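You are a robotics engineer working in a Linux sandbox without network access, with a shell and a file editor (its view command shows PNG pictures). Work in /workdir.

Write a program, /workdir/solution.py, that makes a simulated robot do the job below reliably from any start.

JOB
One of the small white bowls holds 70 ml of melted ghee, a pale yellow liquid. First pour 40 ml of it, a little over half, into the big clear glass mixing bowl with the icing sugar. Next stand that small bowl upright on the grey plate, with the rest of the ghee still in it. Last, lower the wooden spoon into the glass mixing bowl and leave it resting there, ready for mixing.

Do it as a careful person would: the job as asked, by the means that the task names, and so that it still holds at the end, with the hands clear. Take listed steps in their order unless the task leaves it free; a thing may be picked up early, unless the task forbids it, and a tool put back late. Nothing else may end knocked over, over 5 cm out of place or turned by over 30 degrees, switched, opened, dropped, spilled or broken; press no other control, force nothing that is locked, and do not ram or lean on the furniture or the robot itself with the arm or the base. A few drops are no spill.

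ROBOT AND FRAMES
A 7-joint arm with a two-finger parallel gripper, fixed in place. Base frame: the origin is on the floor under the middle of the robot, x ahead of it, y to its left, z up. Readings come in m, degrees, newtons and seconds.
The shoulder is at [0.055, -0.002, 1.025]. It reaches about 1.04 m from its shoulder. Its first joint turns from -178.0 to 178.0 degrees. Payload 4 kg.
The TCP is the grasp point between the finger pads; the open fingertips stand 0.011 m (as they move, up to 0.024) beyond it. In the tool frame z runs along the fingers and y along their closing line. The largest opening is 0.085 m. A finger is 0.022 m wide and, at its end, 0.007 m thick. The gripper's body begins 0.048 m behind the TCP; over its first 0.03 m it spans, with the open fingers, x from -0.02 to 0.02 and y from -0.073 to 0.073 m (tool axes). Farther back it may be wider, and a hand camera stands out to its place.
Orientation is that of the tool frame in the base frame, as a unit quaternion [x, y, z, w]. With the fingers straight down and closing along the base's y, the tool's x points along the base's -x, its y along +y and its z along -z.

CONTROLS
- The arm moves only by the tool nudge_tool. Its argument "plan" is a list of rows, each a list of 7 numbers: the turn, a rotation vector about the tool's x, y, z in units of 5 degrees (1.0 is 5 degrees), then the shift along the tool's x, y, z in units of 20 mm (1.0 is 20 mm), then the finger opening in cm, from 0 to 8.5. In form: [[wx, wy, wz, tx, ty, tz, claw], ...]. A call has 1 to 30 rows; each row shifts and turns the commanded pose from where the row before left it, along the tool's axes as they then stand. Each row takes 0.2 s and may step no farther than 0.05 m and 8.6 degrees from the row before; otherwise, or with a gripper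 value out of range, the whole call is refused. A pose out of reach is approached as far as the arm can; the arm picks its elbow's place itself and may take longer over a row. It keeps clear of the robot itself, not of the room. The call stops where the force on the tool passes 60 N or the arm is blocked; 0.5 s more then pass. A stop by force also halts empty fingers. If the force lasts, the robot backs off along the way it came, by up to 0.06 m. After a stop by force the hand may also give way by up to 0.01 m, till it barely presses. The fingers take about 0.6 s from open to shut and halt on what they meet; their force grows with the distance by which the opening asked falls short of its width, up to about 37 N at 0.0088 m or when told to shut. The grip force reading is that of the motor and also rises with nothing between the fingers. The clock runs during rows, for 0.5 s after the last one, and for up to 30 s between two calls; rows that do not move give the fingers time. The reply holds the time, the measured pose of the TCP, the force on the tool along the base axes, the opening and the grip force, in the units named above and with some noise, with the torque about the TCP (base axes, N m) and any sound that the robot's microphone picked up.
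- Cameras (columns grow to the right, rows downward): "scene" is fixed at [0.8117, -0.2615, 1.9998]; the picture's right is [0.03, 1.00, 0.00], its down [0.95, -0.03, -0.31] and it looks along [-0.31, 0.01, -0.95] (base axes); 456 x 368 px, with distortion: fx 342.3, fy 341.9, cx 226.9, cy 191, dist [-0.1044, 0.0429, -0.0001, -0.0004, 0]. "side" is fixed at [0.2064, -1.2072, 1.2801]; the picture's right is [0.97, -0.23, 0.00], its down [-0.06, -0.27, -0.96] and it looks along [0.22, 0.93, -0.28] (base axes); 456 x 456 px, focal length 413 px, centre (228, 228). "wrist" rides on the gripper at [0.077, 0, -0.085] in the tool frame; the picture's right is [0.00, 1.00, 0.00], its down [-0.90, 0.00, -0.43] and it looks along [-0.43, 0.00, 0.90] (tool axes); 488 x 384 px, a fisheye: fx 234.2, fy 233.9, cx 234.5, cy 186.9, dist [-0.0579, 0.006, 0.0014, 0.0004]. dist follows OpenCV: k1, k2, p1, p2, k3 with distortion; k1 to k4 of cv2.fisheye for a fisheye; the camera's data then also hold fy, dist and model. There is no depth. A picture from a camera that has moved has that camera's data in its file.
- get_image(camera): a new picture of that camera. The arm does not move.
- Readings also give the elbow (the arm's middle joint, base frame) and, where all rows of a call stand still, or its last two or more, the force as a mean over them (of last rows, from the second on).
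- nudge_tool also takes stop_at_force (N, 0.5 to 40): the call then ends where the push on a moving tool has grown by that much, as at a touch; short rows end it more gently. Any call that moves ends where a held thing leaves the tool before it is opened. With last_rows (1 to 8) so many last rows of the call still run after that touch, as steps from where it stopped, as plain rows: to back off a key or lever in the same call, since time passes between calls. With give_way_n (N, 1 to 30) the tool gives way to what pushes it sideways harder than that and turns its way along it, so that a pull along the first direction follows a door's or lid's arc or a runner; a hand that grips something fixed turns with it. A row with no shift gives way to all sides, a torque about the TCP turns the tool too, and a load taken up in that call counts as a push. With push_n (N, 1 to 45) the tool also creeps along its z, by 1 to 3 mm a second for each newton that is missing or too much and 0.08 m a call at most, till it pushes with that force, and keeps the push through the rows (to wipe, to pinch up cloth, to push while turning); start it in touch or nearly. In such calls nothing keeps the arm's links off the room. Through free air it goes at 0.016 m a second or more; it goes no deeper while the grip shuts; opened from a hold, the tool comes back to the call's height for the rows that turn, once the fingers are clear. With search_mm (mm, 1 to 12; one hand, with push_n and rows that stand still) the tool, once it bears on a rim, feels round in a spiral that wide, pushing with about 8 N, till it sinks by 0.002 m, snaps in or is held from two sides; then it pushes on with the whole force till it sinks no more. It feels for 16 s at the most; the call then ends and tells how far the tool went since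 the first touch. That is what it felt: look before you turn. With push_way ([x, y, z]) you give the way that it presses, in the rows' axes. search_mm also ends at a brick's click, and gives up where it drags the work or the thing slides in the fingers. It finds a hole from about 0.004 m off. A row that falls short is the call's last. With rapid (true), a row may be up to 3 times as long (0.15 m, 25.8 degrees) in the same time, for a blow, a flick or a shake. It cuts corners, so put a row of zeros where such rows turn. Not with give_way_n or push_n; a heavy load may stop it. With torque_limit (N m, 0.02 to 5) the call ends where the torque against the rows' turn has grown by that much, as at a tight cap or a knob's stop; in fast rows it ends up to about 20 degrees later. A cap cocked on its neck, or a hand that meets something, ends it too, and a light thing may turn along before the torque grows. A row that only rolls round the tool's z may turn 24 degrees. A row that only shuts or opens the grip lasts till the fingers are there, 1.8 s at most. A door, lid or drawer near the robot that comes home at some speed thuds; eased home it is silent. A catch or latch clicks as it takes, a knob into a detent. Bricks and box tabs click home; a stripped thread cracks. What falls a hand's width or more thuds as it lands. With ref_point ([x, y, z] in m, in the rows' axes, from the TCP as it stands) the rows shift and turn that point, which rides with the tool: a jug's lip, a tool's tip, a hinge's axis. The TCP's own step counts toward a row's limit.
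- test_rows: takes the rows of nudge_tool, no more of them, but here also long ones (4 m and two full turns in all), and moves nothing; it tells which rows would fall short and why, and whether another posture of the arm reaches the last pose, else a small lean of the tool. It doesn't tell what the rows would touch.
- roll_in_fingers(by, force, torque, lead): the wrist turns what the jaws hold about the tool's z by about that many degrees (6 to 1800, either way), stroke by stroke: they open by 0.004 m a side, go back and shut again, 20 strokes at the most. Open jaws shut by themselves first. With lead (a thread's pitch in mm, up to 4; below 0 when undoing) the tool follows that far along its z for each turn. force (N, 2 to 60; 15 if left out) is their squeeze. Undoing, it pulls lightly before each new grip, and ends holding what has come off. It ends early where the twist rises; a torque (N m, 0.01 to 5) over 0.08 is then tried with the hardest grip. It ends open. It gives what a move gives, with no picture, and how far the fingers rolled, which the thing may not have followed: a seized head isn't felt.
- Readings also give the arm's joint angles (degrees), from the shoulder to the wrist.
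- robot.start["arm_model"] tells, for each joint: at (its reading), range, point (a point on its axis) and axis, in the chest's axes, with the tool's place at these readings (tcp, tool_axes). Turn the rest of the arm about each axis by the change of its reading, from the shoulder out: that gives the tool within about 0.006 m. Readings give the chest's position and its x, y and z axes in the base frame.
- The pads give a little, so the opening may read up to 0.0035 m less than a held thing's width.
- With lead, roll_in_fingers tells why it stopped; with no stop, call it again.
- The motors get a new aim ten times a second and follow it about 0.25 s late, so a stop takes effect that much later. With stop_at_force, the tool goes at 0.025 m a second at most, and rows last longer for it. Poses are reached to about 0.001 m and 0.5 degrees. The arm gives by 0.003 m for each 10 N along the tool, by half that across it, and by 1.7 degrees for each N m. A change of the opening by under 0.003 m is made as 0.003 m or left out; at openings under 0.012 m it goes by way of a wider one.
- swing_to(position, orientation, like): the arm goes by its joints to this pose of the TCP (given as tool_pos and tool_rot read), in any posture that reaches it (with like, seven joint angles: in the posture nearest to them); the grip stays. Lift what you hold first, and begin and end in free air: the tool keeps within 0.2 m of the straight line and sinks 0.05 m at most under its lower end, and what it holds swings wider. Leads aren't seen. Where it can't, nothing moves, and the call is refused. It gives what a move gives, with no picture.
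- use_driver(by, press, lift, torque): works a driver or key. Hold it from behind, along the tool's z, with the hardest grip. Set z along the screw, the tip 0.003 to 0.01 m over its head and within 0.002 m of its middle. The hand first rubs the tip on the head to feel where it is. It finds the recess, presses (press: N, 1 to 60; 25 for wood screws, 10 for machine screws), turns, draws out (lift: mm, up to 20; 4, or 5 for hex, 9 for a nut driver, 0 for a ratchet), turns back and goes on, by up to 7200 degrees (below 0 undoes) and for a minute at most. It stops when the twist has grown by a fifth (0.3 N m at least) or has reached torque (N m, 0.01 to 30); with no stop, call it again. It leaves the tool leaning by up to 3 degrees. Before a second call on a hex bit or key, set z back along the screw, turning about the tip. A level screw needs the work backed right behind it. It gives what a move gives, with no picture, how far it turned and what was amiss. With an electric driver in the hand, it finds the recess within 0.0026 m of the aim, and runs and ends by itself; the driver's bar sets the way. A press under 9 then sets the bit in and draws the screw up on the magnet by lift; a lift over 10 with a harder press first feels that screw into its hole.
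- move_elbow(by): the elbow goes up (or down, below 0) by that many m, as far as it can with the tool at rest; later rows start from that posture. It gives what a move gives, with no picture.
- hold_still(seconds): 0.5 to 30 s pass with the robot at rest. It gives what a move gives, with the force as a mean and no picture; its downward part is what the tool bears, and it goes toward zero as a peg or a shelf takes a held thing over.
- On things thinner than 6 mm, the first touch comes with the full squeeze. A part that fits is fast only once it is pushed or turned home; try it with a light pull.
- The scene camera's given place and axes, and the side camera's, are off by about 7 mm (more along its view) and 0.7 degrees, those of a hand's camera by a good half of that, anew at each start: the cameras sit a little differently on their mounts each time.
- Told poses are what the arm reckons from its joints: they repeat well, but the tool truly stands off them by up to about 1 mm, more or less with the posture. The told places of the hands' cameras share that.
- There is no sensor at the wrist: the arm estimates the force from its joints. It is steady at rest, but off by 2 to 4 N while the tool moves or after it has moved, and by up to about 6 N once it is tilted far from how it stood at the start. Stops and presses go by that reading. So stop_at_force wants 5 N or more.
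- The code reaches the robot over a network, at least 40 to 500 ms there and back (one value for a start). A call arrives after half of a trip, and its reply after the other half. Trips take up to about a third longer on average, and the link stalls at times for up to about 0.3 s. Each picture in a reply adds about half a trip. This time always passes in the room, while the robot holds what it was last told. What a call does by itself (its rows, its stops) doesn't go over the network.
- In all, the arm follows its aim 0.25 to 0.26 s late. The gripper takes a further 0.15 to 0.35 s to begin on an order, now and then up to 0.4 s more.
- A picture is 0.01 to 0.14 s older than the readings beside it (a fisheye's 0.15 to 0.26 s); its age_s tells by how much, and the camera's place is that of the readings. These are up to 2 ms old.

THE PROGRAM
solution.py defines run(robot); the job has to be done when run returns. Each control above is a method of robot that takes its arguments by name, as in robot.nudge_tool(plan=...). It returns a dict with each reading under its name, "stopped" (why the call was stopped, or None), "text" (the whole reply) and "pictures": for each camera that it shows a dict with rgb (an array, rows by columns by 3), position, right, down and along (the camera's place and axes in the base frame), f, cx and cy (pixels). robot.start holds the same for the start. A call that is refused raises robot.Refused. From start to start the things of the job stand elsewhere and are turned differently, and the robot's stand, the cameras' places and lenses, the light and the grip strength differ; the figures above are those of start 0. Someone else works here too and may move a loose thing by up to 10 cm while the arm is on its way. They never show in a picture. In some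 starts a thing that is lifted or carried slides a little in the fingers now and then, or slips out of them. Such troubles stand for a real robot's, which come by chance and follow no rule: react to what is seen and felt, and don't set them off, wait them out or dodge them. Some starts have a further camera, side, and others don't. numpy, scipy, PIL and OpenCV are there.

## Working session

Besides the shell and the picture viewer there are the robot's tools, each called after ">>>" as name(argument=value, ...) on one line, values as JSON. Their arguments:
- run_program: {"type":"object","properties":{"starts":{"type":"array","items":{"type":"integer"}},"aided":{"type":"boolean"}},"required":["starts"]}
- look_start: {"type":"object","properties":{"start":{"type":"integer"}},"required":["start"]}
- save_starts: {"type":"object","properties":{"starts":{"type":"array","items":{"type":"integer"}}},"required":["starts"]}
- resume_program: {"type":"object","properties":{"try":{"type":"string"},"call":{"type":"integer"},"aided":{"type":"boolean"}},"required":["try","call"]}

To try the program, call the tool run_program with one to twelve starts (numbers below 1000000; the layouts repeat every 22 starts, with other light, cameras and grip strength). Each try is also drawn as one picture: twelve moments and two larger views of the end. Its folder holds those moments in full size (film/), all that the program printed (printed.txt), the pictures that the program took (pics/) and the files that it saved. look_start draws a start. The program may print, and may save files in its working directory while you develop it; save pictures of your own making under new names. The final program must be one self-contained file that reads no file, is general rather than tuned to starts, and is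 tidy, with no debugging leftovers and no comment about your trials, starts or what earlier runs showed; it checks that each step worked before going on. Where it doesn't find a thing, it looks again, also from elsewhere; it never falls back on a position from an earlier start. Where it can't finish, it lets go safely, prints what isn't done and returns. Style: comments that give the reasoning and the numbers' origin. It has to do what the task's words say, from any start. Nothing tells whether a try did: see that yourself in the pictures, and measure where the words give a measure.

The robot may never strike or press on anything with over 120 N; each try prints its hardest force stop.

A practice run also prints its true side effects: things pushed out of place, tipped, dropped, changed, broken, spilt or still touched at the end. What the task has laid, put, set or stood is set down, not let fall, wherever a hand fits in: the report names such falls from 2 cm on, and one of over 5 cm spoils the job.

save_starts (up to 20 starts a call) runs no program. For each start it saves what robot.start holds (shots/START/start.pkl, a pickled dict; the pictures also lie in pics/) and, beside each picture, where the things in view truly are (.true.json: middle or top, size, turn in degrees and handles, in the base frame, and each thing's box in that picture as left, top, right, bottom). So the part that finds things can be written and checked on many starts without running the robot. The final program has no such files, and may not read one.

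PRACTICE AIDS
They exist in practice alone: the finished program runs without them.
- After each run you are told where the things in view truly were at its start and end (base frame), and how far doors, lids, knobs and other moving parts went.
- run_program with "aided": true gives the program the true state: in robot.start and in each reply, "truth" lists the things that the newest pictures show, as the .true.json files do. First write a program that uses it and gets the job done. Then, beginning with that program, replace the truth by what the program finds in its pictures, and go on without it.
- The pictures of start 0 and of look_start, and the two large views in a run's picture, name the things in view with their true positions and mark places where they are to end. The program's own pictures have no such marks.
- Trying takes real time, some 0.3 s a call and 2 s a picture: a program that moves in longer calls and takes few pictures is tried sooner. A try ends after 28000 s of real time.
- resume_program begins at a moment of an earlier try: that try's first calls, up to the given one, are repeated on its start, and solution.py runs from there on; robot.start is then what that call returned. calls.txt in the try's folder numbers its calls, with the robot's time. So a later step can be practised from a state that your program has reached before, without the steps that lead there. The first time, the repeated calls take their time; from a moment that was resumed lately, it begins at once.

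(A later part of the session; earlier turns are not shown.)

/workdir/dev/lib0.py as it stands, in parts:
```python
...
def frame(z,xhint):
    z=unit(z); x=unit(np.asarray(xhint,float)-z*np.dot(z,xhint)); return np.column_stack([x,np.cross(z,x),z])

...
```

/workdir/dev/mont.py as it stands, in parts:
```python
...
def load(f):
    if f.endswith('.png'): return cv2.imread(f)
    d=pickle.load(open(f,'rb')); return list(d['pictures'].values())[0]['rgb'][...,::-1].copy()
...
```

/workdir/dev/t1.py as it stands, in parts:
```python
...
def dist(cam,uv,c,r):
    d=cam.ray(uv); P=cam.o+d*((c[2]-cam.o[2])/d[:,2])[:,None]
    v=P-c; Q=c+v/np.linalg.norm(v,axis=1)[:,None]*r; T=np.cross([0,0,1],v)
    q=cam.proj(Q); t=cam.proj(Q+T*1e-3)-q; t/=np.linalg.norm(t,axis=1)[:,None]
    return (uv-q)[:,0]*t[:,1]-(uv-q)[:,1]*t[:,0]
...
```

```bash
cd /workdir; mkdir -p src; cat > src/a_base.py <<'EOF'
"""Pour 40 ml of ghee into the mixing bowl, stand its bowl on the plate, lay the spoon in.

The small bowl is wider than the jaws, so it is pinched by its wall, just short of the
ghee, and tipped away from the fingers. The amount is read from the level of the ghee in
the hand camera's picture: the bowl is tipped a little too little, levelled, read, and
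tipped again for the rest. The scene camera tells roughly where things are; the hand camera
confirms each right before it is used, since things may be moved or slide in the fingers.

Lengths are in m, angles in degrees, places in the base frame unless said otherwise.
"""
import itertools
from collections import namedtuple

import cv2
import numpy as np
from scipy.ndimage import gaussian_filter1d, map_coordinates
from scipy.optimize import least_squares, minimize
from scipy.spatial.transform import Rotation

# ---------------------------------------------------------------- the things

TO_POUR = 40.0                  # ml, from the job
COUNTER = 0.860                 # height of the worktop

# Small bowl. Its pose is that of the middle of its rim; depths count down from there.
BOWL_HEIGHT = 0.0555
BOWL_WALL_RADIUS = 0.0460       # middle of the wall at the rim, where the jaws meet
BOWL_EDGE_RADIUS = 0.0434       # where the shaded inside meets the lit top of the rim
BOWL_FLARE = 13.0               # lean of the upper wall; at this lean a pinch holds it level
# Per depth of the ghee's surface: the radius of its shoreline, measured in close pictures,
# and the amount, found by weighing at 0.91 g/ml (continued by geometry at both ends).
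GHEE_DEPTH = np.array([14.0, 20.0, 24.6, 28.2, 31.5, 35.1, 39.0, 42.0, 46.0]) / 1000
GHEE_RADIUS = np.array([40.4, 38.6, 36.9, 35.4, 33.7, 31.6, 28.2, 24.5, 15.0]) / 1000
GHEE_ML = np.array([128.0, 93.5, 70.0, 53.0, 38.8, 25.0, 12.8, 5.5, 0.0])
# What stays in the bowl after it has been held at a tilt for a few seconds.
POUR_TILT = np.array([15.0, 28.0, 36.0, 42.0, 46.0, 50.5, 54.0, 59.0, 64.0])
POUR_LEFT_ML = np.array([135.0, 95.0, 70.0, 52.0, 41.0, 30.0, 22.0, 13.0, 7.5])

# Mixing bowl: the line of its glass as (radius, height), from the middle out to the rim.
MIXING_WALL = np.array([[0.0, 0.866], [0.060, 0.866], [0.088, 0.876], [0.112, 0.905],
                        [0.128, 0.945], [0.138, 0.975]])
MIXING_RADIUS, MIXING_RIM = MIXING_WALL[-1]

PLATE_RADIUS, PLATE_RIM, PLATE_WELL = 0.099, 0.879, 0.869

# Spoon. Its frame lies in the middle of its length on the handle's axis, x toward the head.
SPOON_HALF = 0.1495
SPOON_HANDLE_RADIUS = 0.006
SPOON_HEAD = (0.1135, 0.036, 0.024)     # middle along x, half length, half width

# ---------------------------------------------------------------- geometry

UP = np.array([0.0, 0.0, 1.0])


def unit(v):
    v = np.asarray(v, float)
    return v / np.linalg.norm(v, axis=-1, keepdims=True)


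def turn(axis, degrees):
    return Rotation.from_rotvec(unit(axis) * np.radians(degrees)).as_matrix()


def axes_from(z, x):
    """Axes with this z, and with their x as near the given one as can be."""
    z = unit(z)
    x = unit(x - z * np.dot(z, x))
    return np.column_stack([x, np.cross(z, x), z])


def heading(degrees):
    return np.array([np.cos(np.radians(degrees)), np.sin(np.radians(degrees)), 0.0])


def bearing(v):
    return np.degrees(np.arctan2(v[1], v[0]))


def angle_between(a, b):
    return np.degrees(np.arccos(np.clip(np.dot(unit(a), unit(b)), -1, 1)))


def at_height(p, z):
    return np.array([p[0], p[1], z])


def apart(a, b):
    """Distance over the ground."""
    return np.hypot(a[0] - b[0], a[1] - b[1])


def spokes(n):
    """n level unit vectors, evenly spread."""
    return heading_rows(np.arange(n) * 2 * np.pi / n)


def heading_rows(radians):
    return np.column_stack([np.cos(radians), np.sin(radians), np.zeros(len(radians))])


class Pose:
    """A frame: origin p and axes R (columns). a @ b is b, given in a's frame."""

    def __init__(self, p, R):
        self.p, self.R = np.array(p, float), np.array(R, float)

    def __matmul__(self, other):
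        return Pose(self.p + self.R @ other.p, self.R @ other.R)

    def __add__(self, shift):
        return Pose(self.p + shift, self.R)

    def inverse(self):
        return Pose(-self.R.T @ self.p, self.R.T)

    def points(self, local):
        return np.asarray(local) @ self.R.T + self.p

    def rotvec_to(self, other):
        return Rotation.from_matrix(self.R.T @ other.R).as_rotvec()

    def toward(self, other, share):
        step = Rotation.from_rotvec(self.rotvec_to(other) * share).as_matrix()
        return Pose(self.p + (other.p - self.p) * share, self.R @ step)


EOF
cat > src/b_vision.py <<'EOF'
# ---------------------------------------------------------------- pictures

def hand_parts(opening):
    """The gripper as convex parts (corner points, tool frame), traced from side pictures."""
    half = opening / 2
    tip = 0.024 - 0.013 * (opening / 0.085) ** 2        # the fingers draw back as they open

    def part(half_width, outline):
        return np.array([[x, y, z] for x in (-half_width, half_width) for y, z in outline])

    parts = [part(0.020, [(-0.035, -0.048), (0.035, -0.048), (-0.04, -0.08), (0.04, -0.08)])]
    for s in (-1, 1):
        pad = [(half, tip), (half + 0.008, tip), (half + 0.014, tip - 0.008),
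               (half + 0.014, tip - 0.040), (half, tip - 0.040)]
        links = [(half, tip - 0.034), (half + 0.031, tip - 0.040), (0.066, -0.08), (0.0, -0.08)]
        parts.append(part(0.011, [(s * y, z) for y, z in pad]))
        parts.append(part(0.018, [(s * y, z) for y, z in links]))
    return parts


class View:
    """One picture with its camera. `shift` corrects the camera's place, in its own axes."""

    def __init__(self, picture, shift=(0, 0, 0)):
        self.rgb = np.asarray(picture["rgb"], np.float32)
        axes = np.column_stack([picture["right"], picture["down"], picture["along"]])
        self.R = Rotation.from_matrix(axes).as_matrix()
        self.place = np.array(picture["position"], float) + self.R @ shift
        self.focal = np.array([picture["f"], picture.get("fy", picture["f"])])
        self.middle = np.array([picture["cx"], picture["cy"]])
        self.dist = np.array(picture.get("dist", np.zeros(5)), float)
        self.fisheye = picture.get("model") == "fisheye"
        # The corners of a fisheye's picture are black.
        lit = cv2.blur(self.rgb.max(axis=2), (3, 3)) > 8 if self.fisheye else self.rgb[..., 0] >= 0
        self.usable = cv2.erode(lit.astype(np.uint8), np.ones((9, 9), np.uint8))

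    def project(self, points):
        x, y, z = np.moveaxis((np.asarray(points, float) - self.place) @ self.R, -1, 0)
        if self.fisheye:
            r = np.hypot(x, y) + 1e-12
            t = np.minimum(np.arctan2(r, z), 1.6)
            gain = t * np.polyval([*self.dist[3::-1], 1], t * t) / r
            u, v = x * gain, y * gain
        else:
            k1, k2, p1, p2, k3 = self.dist
            x, y = (np.clip(c / np.maximum(z, 1e-3), -1.5, 1.5) for c in (x, y))
            rr = x * x + y * y
            gain = np.polyval([k3, k2, k1, 1], rr)
            u = x * gain + 2 * p1 * x * y + p2 * (rr + 2 * x * x)
            v = y * gain + 2 * p2 * x * y + p1 * (rr + 2 * y * y)
        return np.stack([u, v], -1) * self.focal + self.middle

    def hide(self, points, margin):
        """Leave out the part of the picture that this convex body covers."""
        hull = cv2.convexHull(np.round(self.project(points)).astype(np.int32))
        cv2.fillConvexPoly(self.usable, hull, 0)
        cv2.polylines(self.usable, [hull], True, 0, 2 * margin)

    def sees(self, pixels):
        return sample(self.usable, pixels, order=0, mode="constant") > 0


def sample(image, pixels, order=1, mode="nearest"):
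    return map_coordinates(image, [pixels[..., 1], pixels[..., 0]], order=order, mode=mode)


class Plan:
    """A picture redrawn as seen from straight above, true to scale for things at one height.

    Colours are divided by the picture's own white, which takes out exposure and cast.
    """

    def __init__(self, view, height, middle, half_span, cell):
        self.cell, self.height = cell, height
        self.corner = np.array(middle[:2]) - half_span
        steps = np.arange(int(2 * half_span / cell) + 1) * cell
        x, y = np.meshgrid(self.corner[0] + steps, self.corner[1] + steps)
        pixels = view.project(np.stack([x, y, np.full_like(x, height)], -1)).astype(np.float32)
        self.seen = view.sees(pixels)
        # The brightest fifth of the unsaturated pixels is the white worktop or crockery.
        colours = view.rgb[view.usable > 0][::7]
        plain = colours[colours.min(axis=1) > 0.75 * colours.max(axis=1)]
        level = plain.sum(axis=1)
        white = plain[level >= np.percentile(level, 80)].mean(axis=0)
        self.rgb = cv2.remap(view.rgb, pixels[..., 0], pixels[..., 1], cv2.INTER_LINEAR) / white

    def best(self, score):
        row, column = np.unravel_index(np.argmax(score), score.shape)
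        x, y = self.corner + self.cell * np.array([column, row])
        return np.array([x, y, self.height]), float(score[row, column])

    def mean_over(self, values, kernel, least_seen=0.5):
        """Mean of the seen values under the kernel; sinks where too little of it is seen."""
        kernel = (kernel / kernel.sum()).astype(np.float32)
        total, seen = (cv2.filter2D(v.astype(np.float32), -1, kernel, borderType=cv2.BORDER_CONSTANT)
                       for v in (values * self.seen, self.seen))
        return total / np.maximum(seen, least_seen)

    def offsets(self, reach):
        n = int(np.ceil(reach / self.cell))
        return np.mgrid[-n:n + 1, -n:n + 1][::-1] * self.cell

    def band(self, inner, outer):
        r = np.hypot(*self.offsets(outer))
        return (r >= inner) & (r <= outer)

    def ring_votes(self, radius, vote, least_seen):
        """Per place, the mean over a circle round it of vote(slope across, slope along).

        The slopes are those of the log colours, per cell, so shade doesn't weaken them.
        """
        smooth = cv2.GaussianBlur(np.log(self.rgb + 0.1), (0, 0), 0.8)
        dx, dy = (cv2.Sobel(smooth, cv2.CV_32F, *d) / 8 for d in ((1, 0), (0, 1)))
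        seen = cv2.erode(self.seen.astype(np.float32), np.ones((3, 3), np.uint8))
        total, count = np.zeros_like(seen), np.zeros_like(seen)
        directions = spokes(48).astype(np.float32)
        for nx, ny, _ in directions:
            votes = vote(dx * nx + dy * ny, dy * nx - dx * ny) * seen
            back = np.float32([[1, 0, -nx * radius / self.cell], [0, 1, -ny * radius / self.cell]])
            total += cv2.warpAffine(votes, back, seen.shape[::-1])
            count += cv2.warpAffine(seen, back, seen.shape[::-1])
        return total / np.maximum(count, least_seen * len(directions))


# Each finder searches a square round `middle` and returns its best place with a score
# from 0 to about 1.

def find_mixing_bowl(view, middle, half_span):
    """The glass rim is a thin ring of streaks of either sign, with the sugar inside it."""
    plan = Plan(view, MIXING_RIM, middle, half_span + MIXING_RADIUS, 0.004)

    def streak(across, along):
        crossing = np.abs(across).max(axis=2) - 2 * np.abs(along).max(axis=2)
        return cv2.dilate(np.clip(crossing / 0.04, 0, 1), np.ones((2, 2), np.uint8))

    score = plan.ring_votes(MIXING_RADIUS, streak, 0.4)
    return plan.best(score)


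def find_plate(view, middle, half_span):
    """An even grey disc, darker than the worktop all round."""
    plan = Plan(view, PLATE_RIM, middle, half_span + PLATE_RADIUS, 0.004)

    def brighter_outside(across, along):
        return np.clip((across.mean(axis=2) - 2 * np.abs(along.mean(axis=2))) / 0.03, 0, 1)

    top, low = plan.rgb.max(axis=2), plan.rgb.min(axis=2)
    grey = (low > 0.82 * top) & (top > 0.3) & (top < 0.85)
    score = plan.ring_votes(PLATE_RADIUS, brighter_outside, 0.4)
    return plan.best(score * plan.mean_over(grey, plan.band(0.05, 0.09), 0.3))


def find_ghee(view, middle, half_span):
    """A dull yellow disc ringed with white.

    Ghee takes out over half of the blue and some of the rest; the flours in the ramekins
    are brighter and paler, the pistachios greener, the dark worktop has no white round it.
    """
    plan = Plan(view, COUNTER + BOWL_HEIGHT - 0.025, middle, half_span + 0.05, 0.003)
    red, green, blue = np.moveaxis(plan.rgb + 0.02, -1, 0)
    yellowness, redness = np.log(green / blue), np.log(red / green)
    ghee = (np.clip((yellowness - 0.15) / 0.4, 0, 1) * np.clip((0.85 - green) / 0.25, 0, 1)
            * np.clip(2 - np.abs(redness - 0.09) / 0.1, 0, 1))
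    white = (np.abs(yellowness) < 0.2) & (np.abs(redness) < 0.2) & (green > 0.4)
    place, score = plan.best(plan.mean_over(ghee, plan.band(0, 0.027), 0.7)
                             * plan.mean_over(white, plan.band(0.039, 0.047), 0.7))
    return at_height(place, COUNTER + BOWL_HEIGHT), score


def spoon_outline(x, y, grow=0.0):
    """Whether points of the spoon's own plane lie on it, once it is grown by this much."""
    middle, length, width = SPOON_HEAD
    handle = (np.abs(y) <= SPOON_HANDLE_RADIUS + grow) & (x >= -SPOON_HALF - grow) & (x <= middle)
    return handle | (np.hypot((x - middle) / (length + grow), y / (width + grow)) <= 1)


def woodness(rgb):
    """Near 1 for the spoon's orange, under half for granite and floor, 0 for red or yellow."""
    red, green, blue = np.moveaxis(rgb, -1, 0)
    warm = np.clip(np.minimum(red - green, green - blue) / 0.16, 0, 1)
    return warm * np.clip((0.55 - (green - blue)) / 0.15, 0, 1)


def find_spoon(view, middle, half_span):
    """Wood in the spoon's shape with none beside it. Returns its pose, lying on the worktop."""
    plan = Plan(view, COUNTER + SPOON_HANDLE_RADIUS + 0.002, middle, half_span + SPOON_HALF, 0.003)
    wood = woodness(plan.rgb)
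    dx, dy = plan.offsets(SPOON_HALF + 0.016)
    found = []
    for yaw in range(0, 360, 4):
        c, s, _ = heading(yaw)
        x, y = c * dx + s * dy, c * dy - s * dx
        beside = spoon_outline(x, y, 0.015) & ~spoon_outline(x, y, 0.005)
        on = spoon_outline(x, y)
        head, handle = (plan.mean_over(wood, on & part, 0.6) - plan.mean_over(wood, beside & part, 0.3)
                        for part in (x > 0.07, x <= 0.07))
        found.append((*plan.best(np.sqrt(np.maximum(head, 0) * np.maximum(handle, 0))), yaw))
    place, score, yaw = max(found, key=lambda f: f[1])

    # Finer than the grid: slide and turn the outline till it holds the most wood.
    local = np.mgrid[-0.17:0.17:0.002, -0.04:0.0401:0.002].reshape(2, -1).T
    on = spoon_outline(*local.T)
    near = spoon_outline(*local.T, 0.008)
    local, sign = np.c_[local[near], np.zeros(near.sum())], np.where(on[near], 1.0, -1.0)
    smooth = cv2.GaussianBlur(wood, (0, 0), 0.7)

    def pose_of(v):
        return Pose(place + [v[0] / 1000, v[1] / 1000, -0.002], turn(UP, yaw + v[2] / 2))

    def cells_of(v):
        return (pose_of(v).points(local)[:, :2] - plan.corner) / plan.cell

    weight = sign * sample(plan.seen.astype(np.float32), cells_of(np.zeros(3)))
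    fit = minimize(lambda v: -weight @ sample(smooth, cells_of(v)), np.zeros(3), method="Nelder-Mead",
                   options={"initial_simplex": np.vstack([np.zeros(3), 2 * np.eye(3)]), "xatol": 0.1})
    return pose_of(fit.x), score


EOF
cat > dev/tv.py <<'EOF'
import sys,pickle,json,glob,time,re
sys.path.insert(0,'/workdir/dev')
exec(open('/workdir/src/a_base.py').read()+open('/workdir/src/b_vision.py').read())
np.set_printoptions(suppress=True,linewidth=200,precision=3)
F={'mixing bowl':find_mixing_bowl,'side plate':find_plate,'small bowl':find_ghee,'wooden spoon':find_spoon}
def res(n,r,t):
    p=r[0].p if isinstance(r[0],Pose) else r[0]
    s=f"{n[:5]} {r[1]:.2f} e{apart(p,t['centre'])*1000:4.0f}"
    if isinstance(r[0],Pose): s+=f" a{(bearing(r[0].R[:,0])-t['yaw']+180)%360-180:5.1f}"
    return s
if __name__=='__main__':
  names=[n for n in F if n[:2] in sys.argv[1]]
  out=[]
  for s in range(60):
    d=pickle.load(open(f'/workdir/shots/{s}/start.pkl','rb')); T={x['name']:x for x in json.load(open(f'/workdir/shots/{s}/pics/000_scene.true.json'))['things']}
    v=View(d['pictures']['scene']); t0=time.time()
    out.append(f'{s:2d} '+' | '.join(res(n,F[n](v,[0.35,0],0.9),T[n]) for n in names)+f' {time.time()-t0:.1f}s')
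  for i in range(30): print(out[i],'  ||  ',out[i+30])
EOF
time python3 dev/tv.py mi,si,sm,wo
```

```text
Still running in the background as job /tmp/bash_jobs.1000/a72e9ecc23b5 (pid 2252).
```

```bash
cd /workdir; cat /tmp/bash_jobs.1000/a72e9ecc23b5/stdout | tail -150; cat /tmp/bash_jobs.1000/a72e9ecc23b5/rc; ps aux | grep python | head
```

```text
agent     2387  0.0  0.0   4320  2688 ?        S    15:45   0:00 grep pythoncat: /tmp/bash_jobs.1000/a72e9ecc23b5/rc: No such file or directory
```

```bash
cd /workdir; cat src/a_base.py; cat src/b_vision.py; cat dev/tv.py
```

```text
"""Pour 40 ml of ghee into the mixing bowl, stand its bowl on the plate, lay the spoon in.

The small bowl is wider than the jaws, so it is pinched by its wall, just short of the
ghee, and tipped away from the fingers. The amount is read from the level of the ghee in
the hand camera's picture: the bowl is tipped a little too little, levelled, read, and
tipped again for the rest. The scene camera tells roughly where things are; the hand camera
confirms each right before it is used, since things may be moved or slide in the fingers.

Lengths are in m, angles in degrees, places in the base frame unless said otherwise.
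"""
import itertools
from collections import namedtuple

import cv2
import numpy as np
from scipy.ndimage import gaussian_filter1d, map_coordinates
from scipy.optimize import least_squares, minimize
from scipy.spatial.transform import Rotation

# ---------------------------------------------------------------- the things

TO_POUR = 40.0                  # ml, from the job
COUNTER = 0.860                 # height of the worktop

# Small bowl. Its pose is that of the middle of its rim; depths count down from there.
BOWL_HEIGHT = 0.0555
BOWL_WALL_RADIUS = 0.0460       # middle of the wall at the rim, where the jaws meet
BOWL_EDGE_RADIUS = 0.0434       # where the shaded inside meets the lit top of the rim
BOWL_FLARE = 13.0               # lean of the upper wall; at this lean a pinch holds it level
# Per depth of the ghee's surface: the radius of its shoreline, measured in close pictures,
# and the amount, found by weighing at 0.91 g/ml (continued by geometry at both ends).
GHEE_DEPTH = np.array([14.0, 20.0, 24.6, 28.2, 31.5, 35.1, 39.0, 42.0, 46.0]) / 1000
GHEE_RADIUS = np.array([40.4, 38.6, 36.9, 35.4, 33.7, 31.6, 28.2, 24.5, 15.0]) / 1000
GHEE_ML = np.array([128.0, 93.5, 70.0, 53.0, 38.8, 25.0, 12.8, 5.5, 0.0])
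# What stays in the bowl after it has been held at a tilt for a few seconds.
POUR_TILT = np.array([15.0, 28.0, 36.0, 42.0, 46.0, 50.5, 54.0, 59.0, 64.0])
POUR_LEFT_ML = np.array([135.0, 95.0, 70.0, 52.0, 41.0, 30.0, 22.0, 13.0, 7.5])

# Mixing bowl: the line of its glass as (radius, height), from the middle out to the rim.
MIXING_WALL = np.array([[0.0, 0.866], [0.060, 0.866], [0.088, 0.876], [0.112, 0.905],
                        [0.128, 0.945], [0.138, 0.975]])
MIXING_RADIUS, MIXING_RIM = MIXING_WALL[-1]

PLATE_RADIUS, PLATE_RIM, PLATE_WELL = 0.099, 0.879, 0.869

# Spoon. Its frame lies in the middle of its length on the handle's axis, x toward the head.
SPOON_HALF = 0.1495
SPOON_HANDLE_RADIUS = 0.006
SPOON_HEAD = (0.1135, 0.036, 0.024)     # middle along x, half length, half width

# ---------------------------------------------------------------- geometry

UP = np.array([0.0, 0.0, 1.0])


def unit(v):
    v = np.asarray(v, float)
    return v / np.linalg.norm(v, axis=-1, keepdims=True)


def turn(axis, degrees):
    return Rotation.from_rotvec(unit(axis) * np.radians(degrees)).as_matrix()


def axes_from(z, x):
    """Axes with this z, and with their x as near the given one as can be."""
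    z = unit(z)
    x = unit(x - z * np.dot(z, x))
    return np.column_stack([x, np.cross(z, x), z])


def heading(degrees):
    return np.array([np.cos(np.radians(degrees)), np.sin(np.radians(degrees)), 0.0])


def bearing(v):
    return np.degrees(np.arctan2(v[1], v[0]))


def angle_between(a, b):
    return np.degrees(np.arccos(np.clip(np.dot(unit(a), unit(b)), -1, 1)))


def at_height(p, z):
    return np.array([p[0], p[1], z])


def apart(a, b):
    """Distance over the ground."""
    return np.hypot(a[0] - b[0], a[1] - b[1])


def spokes(n):
    """n level unit vectors, evenly spread."""
    return heading_rows(np.arange(n) * 2 * np.pi / n)


def heading_rows(radians):
    return np.column_stack([np.cos(radians), np.sin(radians), np.zeros(len(radians))])


class Pose:
    """A frame: origin p and axes R (columns). a @ b is b, given in a's frame."""

    def __init__(self, p, R):
        self.p, self.R = np.array(p, float), np.array(R, float)

    def __matmul__(self, other):
        return Pose(self.p + self.R @ other.p, self.R @ other.R)

    def __add__(self, shift):
        return Pose(self.p + shift, self.R)

    def inverse(self):
        return Pose(-self.R.T @ self.p, self.R.T)

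    def points(self, local):
        return np.asarray(local) @ self.R.T + self.p

    def rotvec_to(self, other):
        return Rotation.from_matrix(self.R.T @ other.R).as_rotvec()

    def toward(self, other, share):
        step = Rotation.from_rotvec(self.rotvec_to(other) * share).as_matrix()
        return Pose(self.p + (other.p - self.p) * share, self.R @ step)


# ---------------------------------------------------------------- pictures

def hand_parts(opening):
    """The gripper as convex parts (corner points, tool frame), traced from side pictures."""
    half = opening / 2
    tip = 0.024 - 0.013 * (opening / 0.085) ** 2        # the fingers draw back as they open

    def part(half_width, outline):
        return np.array([[x, y, z] for x in (-half_width, half_width) for y, z in outline])

    parts = [part(0.020, [(-0.035, -0.048), (0.035, -0.048), (-0.04, -0.08), (0.04, -0.08)])]
    for s in (-1, 1):
        pad = [(half, tip), (half + 0.008, tip), (half + 0.014, tip - 0.008),
               (half + 0.014, tip - 0.040), (half, tip - 0.040)]
        links = [(half, tip - 0.034), (half + 0.031, tip - 0.040), (0.066, -0.08), (0.0, -0.08)]
        parts.append(part(0.011, [(s * y, z) for y, z in pad]))
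        parts.append(part(0.018, [(s * y, z) for y, z in links]))
    return parts


class View:
    """One picture with its camera. `shift` corrects the camera's place, in its own axes."""

    def __init__(self, picture, shift=(0, 0, 0)):
        self.rgb = np.asarray(picture["rgb"], np.float32)
        axes = np.column_stack([picture["right"], picture["down"], picture["along"]])
        self.R = Rotation.from_matrix(axes).as_matrix()
        self.place = np.array(picture["position"], float) + self.R @ shift
        self.focal = np.array([picture["f"], picture.get("fy", picture["f"])])
        self.middle = np.array([picture["cx"], picture["cy"]])
        self.dist = np.array(picture.get("dist", np.zeros(5)), float)
        self.fisheye = picture.get("model") == "fisheye"
        # The corners of a fisheye's picture are black.
        lit = cv2.blur(self.rgb.max(axis=2), (3, 3)) > 8 if self.fisheye else self.rgb[..., 0] >= 0
        self.usable = cv2.erode(lit.astype(np.uint8), np.ones((9, 9), np.uint8))

    def project(self, points):
        x, y, z = np.moveaxis((np.asarray(points, float) - self.place) @ self.R, -1, 0)
        if self.fisheye:
            r = np.hypot(x, y) + 1e-12
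            t = np.minimum(np.arctan2(r, z), 1.6)
            gain = t * np.polyval([*self.dist[3::-1], 1], t * t) / r
            u, v = x * gain, y * gain
        else:
            k1, k2, p1, p2, k3 = self.dist
            x, y = (np.clip(c / np.maximum(z, 1e-3), -1.5, 1.5) for c in (x, y))
            rr = x * x + y * y
            gain = np.polyval([k3, k2, k1, 1], rr)
            u = x * gain + 2 * p1 * x * y + p2 * (rr + 2 * x * x)
            v = y * gain + 2 * p2 * x * y + p1 * (rr + 2 * y * y)
        return np.stack([u, v], -1) * self.focal + self.middle

    def hide(self, points, margin):
        """Leave out the part of the picture that this convex body covers."""
        hull = cv2.convexHull(np.round(self.project(points)).astype(np.int32))
        cv2.fillConvexPoly(self.usable, hull, 0)
        cv2.polylines(self.usable, [hull], True, 0, 2 * margin)

    def sees(self, pixels):
        return sample(self.usable, pixels, order=0, mode="constant") > 0


def sample(image, pixels, order=1, mode="nearest"):
    return map_coordinates(image, [pixels[..., 1], pixels[..., 0]], order=order, mode=mode)


class Plan:
    """A picture redrawn as seen from straight above, true to scale for things at one height.

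    Colours are divided by the picture's own white, which takes out exposure and cast.
    """

    def __init__(self, view, height, middle, half_span, cell):
        self.cell, self.height = cell, height
        self.corner = np.array(middle[:2]) - half_span
        steps = np.arange(int(2 * half_span / cell) + 1) * cell
        x, y = np.meshgrid(self.corner[0] + steps, self.corner[1] + steps)
        pixels = view.project(np.stack([x, y, np.full_like(x, height)], -1)).astype(np.float32)
        self.seen = view.sees(pixels)
        # The brightest fifth of the unsaturated pixels is the white worktop or crockery.
        colours = view.rgb[view.usable > 0][::7]
        plain = colours[colours.min(axis=1) > 0.75 * colours.max(axis=1)]
        level = plain.sum(axis=1)
        white = plain[level >= np.percentile(level, 80)].mean(axis=0)
        self.rgb = cv2.remap(view.rgb, pixels[..., 0], pixels[..., 1], cv2.INTER_LINEAR) / white

    def best(self, score):
        row, column = np.unravel_index(np.argmax(score), score.shape)
        x, y = self.corner + self.cell * np.array([column, row])
        return np.array([x, y, self.height]), float(score[row, column])

    def mean_over(self, values, kernel, least_seen=0.5):
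        """Mean of the seen values under the kernel; sinks where too little of it is seen."""
        kernel = (kernel / kernel.sum()).astype(np.float32)
        total, seen = (cv2.filter2D(v.astype(np.float32), -1, kernel, borderType=cv2.BORDER_CONSTANT)
                       for v in (values * self.seen, self.seen))
        return total / np.maximum(seen, least_seen)

    def offsets(self, reach):
        n = int(np.ceil(reach / self.cell))
        return np.mgrid[-n:n + 1, -n:n + 1][::-1] * self.cell

    def band(self, inner, outer):
        r = np.hypot(*self.offsets(outer))
        return (r >= inner) & (r <= outer)

    def ring_votes(self, radius, vote, least_seen):
        """Per place, the mean over a circle round it of vote(slope across, slope along).

        The slopes are those of the log colours, per cell, so shade doesn't weaken them.
        """
        smooth = cv2.GaussianBlur(np.log(self.rgb + 0.1), (0, 0), 0.8)
        dx, dy = (cv2.Sobel(smooth, cv2.CV_32F, *d) / 8 for d in ((1, 0), (0, 1)))
        seen = cv2.erode(self.seen.astype(np.float32), np.ones((3, 3), np.uint8))
        total, count = np.zeros_like(seen), np.zeros_like(seen)
        directions = spokes(48).astype(np.float32)
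        for nx, ny, _ in directions:
            votes = vote(dx * nx + dy * ny, dy * nx - dx * ny) * seen
            back = np.float32([[1, 0, -nx * radius / self.cell], [0, 1, -ny * radius / self.cell]])
            total += cv2.warpAffine(votes, back, seen.shape[::-1])
            count += cv2.warpAffine(seen, back, seen.shape[::-1])
        return total / np.maximum(count, least_seen * len(directions))


# Each finder searches a square round `middle` and returns its best place with a score
# from 0 to about 1.

def find_mixing_bowl(view, middle, half_span):
    """The glass rim is a thin ring of streaks of either sign, with the sugar inside it."""
    plan = Plan(view, MIXING_RIM, middle, half_span + MIXING_RADIUS, 0.004)

    def streak(across, along):
        crossing = np.abs(across).max(axis=2) - 2 * np.abs(along).max(axis=2)
        return cv2.dilate(np.clip(crossing / 0.04, 0, 1), np.ones((2, 2), np.uint8))

    score = plan.ring_votes(MIXING_RADIUS, streak, 0.4)
    return plan.best(score)


def find_plate(view, middle, half_span):
    """An even grey disc, darker than the worktop all round."""
    plan = Plan(view, PLATE_RIM, middle, half_span + PLATE_RADIUS, 0.004)

    def brighter_outside(across, along):
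        return np.clip((across.mean(axis=2) - 2 * np.abs(along.mean(axis=2))) / 0.03, 0, 1)

    top, low = plan.rgb.max(axis=2), plan.rgb.min(axis=2)
    grey = (low > 0.82 * top) & (top > 0.3) & (top < 0.85)
    score = plan.ring_votes(PLATE_RADIUS, brighter_outside, 0.4)
    return plan.best(score * plan.mean_over(grey, plan.band(0.05, 0.09), 0.3))


def find_ghee(view, middle, half_span):
    """A dull yellow disc ringed with white.

    Ghee takes out over half of the blue and some of the rest; the flours in the ramekins
    are brighter and paler, the pistachios greener, the dark worktop has no white round it.
    """
    plan = Plan(view, COUNTER + BOWL_HEIGHT - 0.025, middle, half_span + 0.05, 0.003)
    red, green, blue = np.moveaxis(plan.rgb + 0.02, -1, 0)
    yellowness, redness = np.log(green / blue), np.log(red / green)
    ghee = (np.clip((yellowness - 0.15) / 0.4, 0, 1) * np.clip((0.85 - green) / 0.25, 0, 1)
            * np.clip(2 - np.abs(redness - 0.09) / 0.1, 0, 1))
    white = (np.abs(yellowness) < 0.2) & (np.abs(redness) < 0.2) & (green > 0.4)
    place, score = plan.best(plan.mean_over(ghee, plan.band(0, 0.027), 0.7)
                             * plan.mean_over(white, plan.band(0.039, 0.047), 0.7))
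    return at_height(place, COUNTER + BOWL_HEIGHT), score


def spoon_outline(x, y, grow=0.0):
    """Whether points of the spoon's own plane lie on it, once it is grown by this much."""
    middle, length, width = SPOON_HEAD
    handle = (np.abs(y) <= SPOON_HANDLE_RADIUS + grow) & (x >= -SPOON_HALF - grow) & (x <= middle)
    return handle | (np.hypot((x - middle) / (length + grow), y / (width + grow)) <= 1)


def woodness(rgb):
    """Near 1 for the spoon's orange, under half for granite and floor, 0 for red or yellow."""
    red, green, blue = np.moveaxis(rgb, -1, 0)
    warm = np.clip(np.minimum(red - green, green - blue) / 0.16, 0, 1)
    return warm * np.clip((0.55 - (green - blue)) / 0.15, 0, 1)


def find_spoon(view, middle, half_span):
    """Wood in the spoon's shape with none beside it. Returns its pose, lying on the worktop."""
    plan = Plan(view, COUNTER + SPOON_HANDLE_RADIUS + 0.002, middle, half_span + SPOON_HALF, 0.003)
    wood = woodness(plan.rgb)
    dx, dy = plan.offsets(SPOON_HALF + 0.016)
    found = []
    for yaw in range(0, 360, 4):
        c, s, _ = heading(yaw)
        x, y = c * dx + s * dy, c * dy - s * dx
        beside = spoon_outline(x, y, 0.015) & ~spoon_outline(x, y, 0.005)
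        on = spoon_outline(x, y)
        head, handle = (plan.mean_over(wood, on & part, 0.6) - plan.mean_over(wood, beside & part, 0.3)
                        for part in (x > 0.07, x <= 0.07))
        found.append((*plan.best(np.sqrt(np.maximum(head, 0) * np.maximum(handle, 0))), yaw))
    place, score, yaw = max(found, key=lambda f: f[1])

    # Finer than the grid: slide and turn the outline till it holds the most wood.
    local = np.mgrid[-0.17:0.17:0.002, -0.04:0.0401:0.002].reshape(2, -1).T
    on = spoon_outline(*local.T)
    near = spoon_outline(*local.T, 0.008)
    local, sign = np.c_[local[near], np.zeros(near.sum())], np.where(on[near], 1.0, -1.0)
    smooth = cv2.GaussianBlur(wood, (0, 0), 0.7)

    def pose_of(v):
        return Pose(place + [v[0] / 1000, v[1] / 1000, -0.002], turn(UP, yaw + v[2] / 2))

    def cells_of(v):
        return (pose_of(v).points(local)[:, :2] - plan.corner) / plan.cell

    weight = sign * sample(plan.seen.astype(np.float32), cells_of(np.zeros(3)))
    fit = minimize(lambda v: -weight @ sample(smooth, cells_of(v)), np.zeros(3), method="Nelder-Mead",
                   options={"initial_simplex": np.vstack([np.zeros(3), 2 * np.eye(3)]), "xatol": 0.1})
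    return pose_of(fit.x), score


import sys,pickle,json,glob,time,re
sys.path.insert(0,'/workdir/dev')
exec(open('/workdir/src/a_base.py').read()+open('/workdir/src/b_vision.py').read())
np.set_printoptions(suppress=True,linewidth=200,precision=3)
F={'mixing bowl':find_mixing_bowl,'side plate':find_plate,'small bowl':find_ghee,'wooden spoon':find_spoon}
def res(n,r,t):
    p=r[0].p if isinstance(r[0],Pose) else r[0]
    s=f"{n[:5]} {r[1]:.2f} e{apart(p,t['centre'])*1000:4.0f}"
    if isinstance(r[0],Pose): s+=f" a{(bearing(r[0].R[:,0])-t['yaw']+180)%360-180:5.1f}"
    return s
if __name__=='__main__':
  names=[n for n in F if n[:2] in sys.argv[1]]
  out=[]
  for s in range(60):
    d=pickle.load(open(f'/workdir/shots/{s}/start.pkl','rb')); T={x['name']:x for x in json.load(open(f'/workdir/shots/{s}/pics/000_scene.true.json'))['things']}
    v=View(d['pictures']['scene']); t0=time.time()
    out.append(f'{s:2d} '+' | '.join(res(n,F[n](v,[0.35,0],0.9),T[n]) for n in names)+f' {time.time()-t0:.1f}s')
  for i in range(30): print(out[i],'  ||  ',out[i+30])
```

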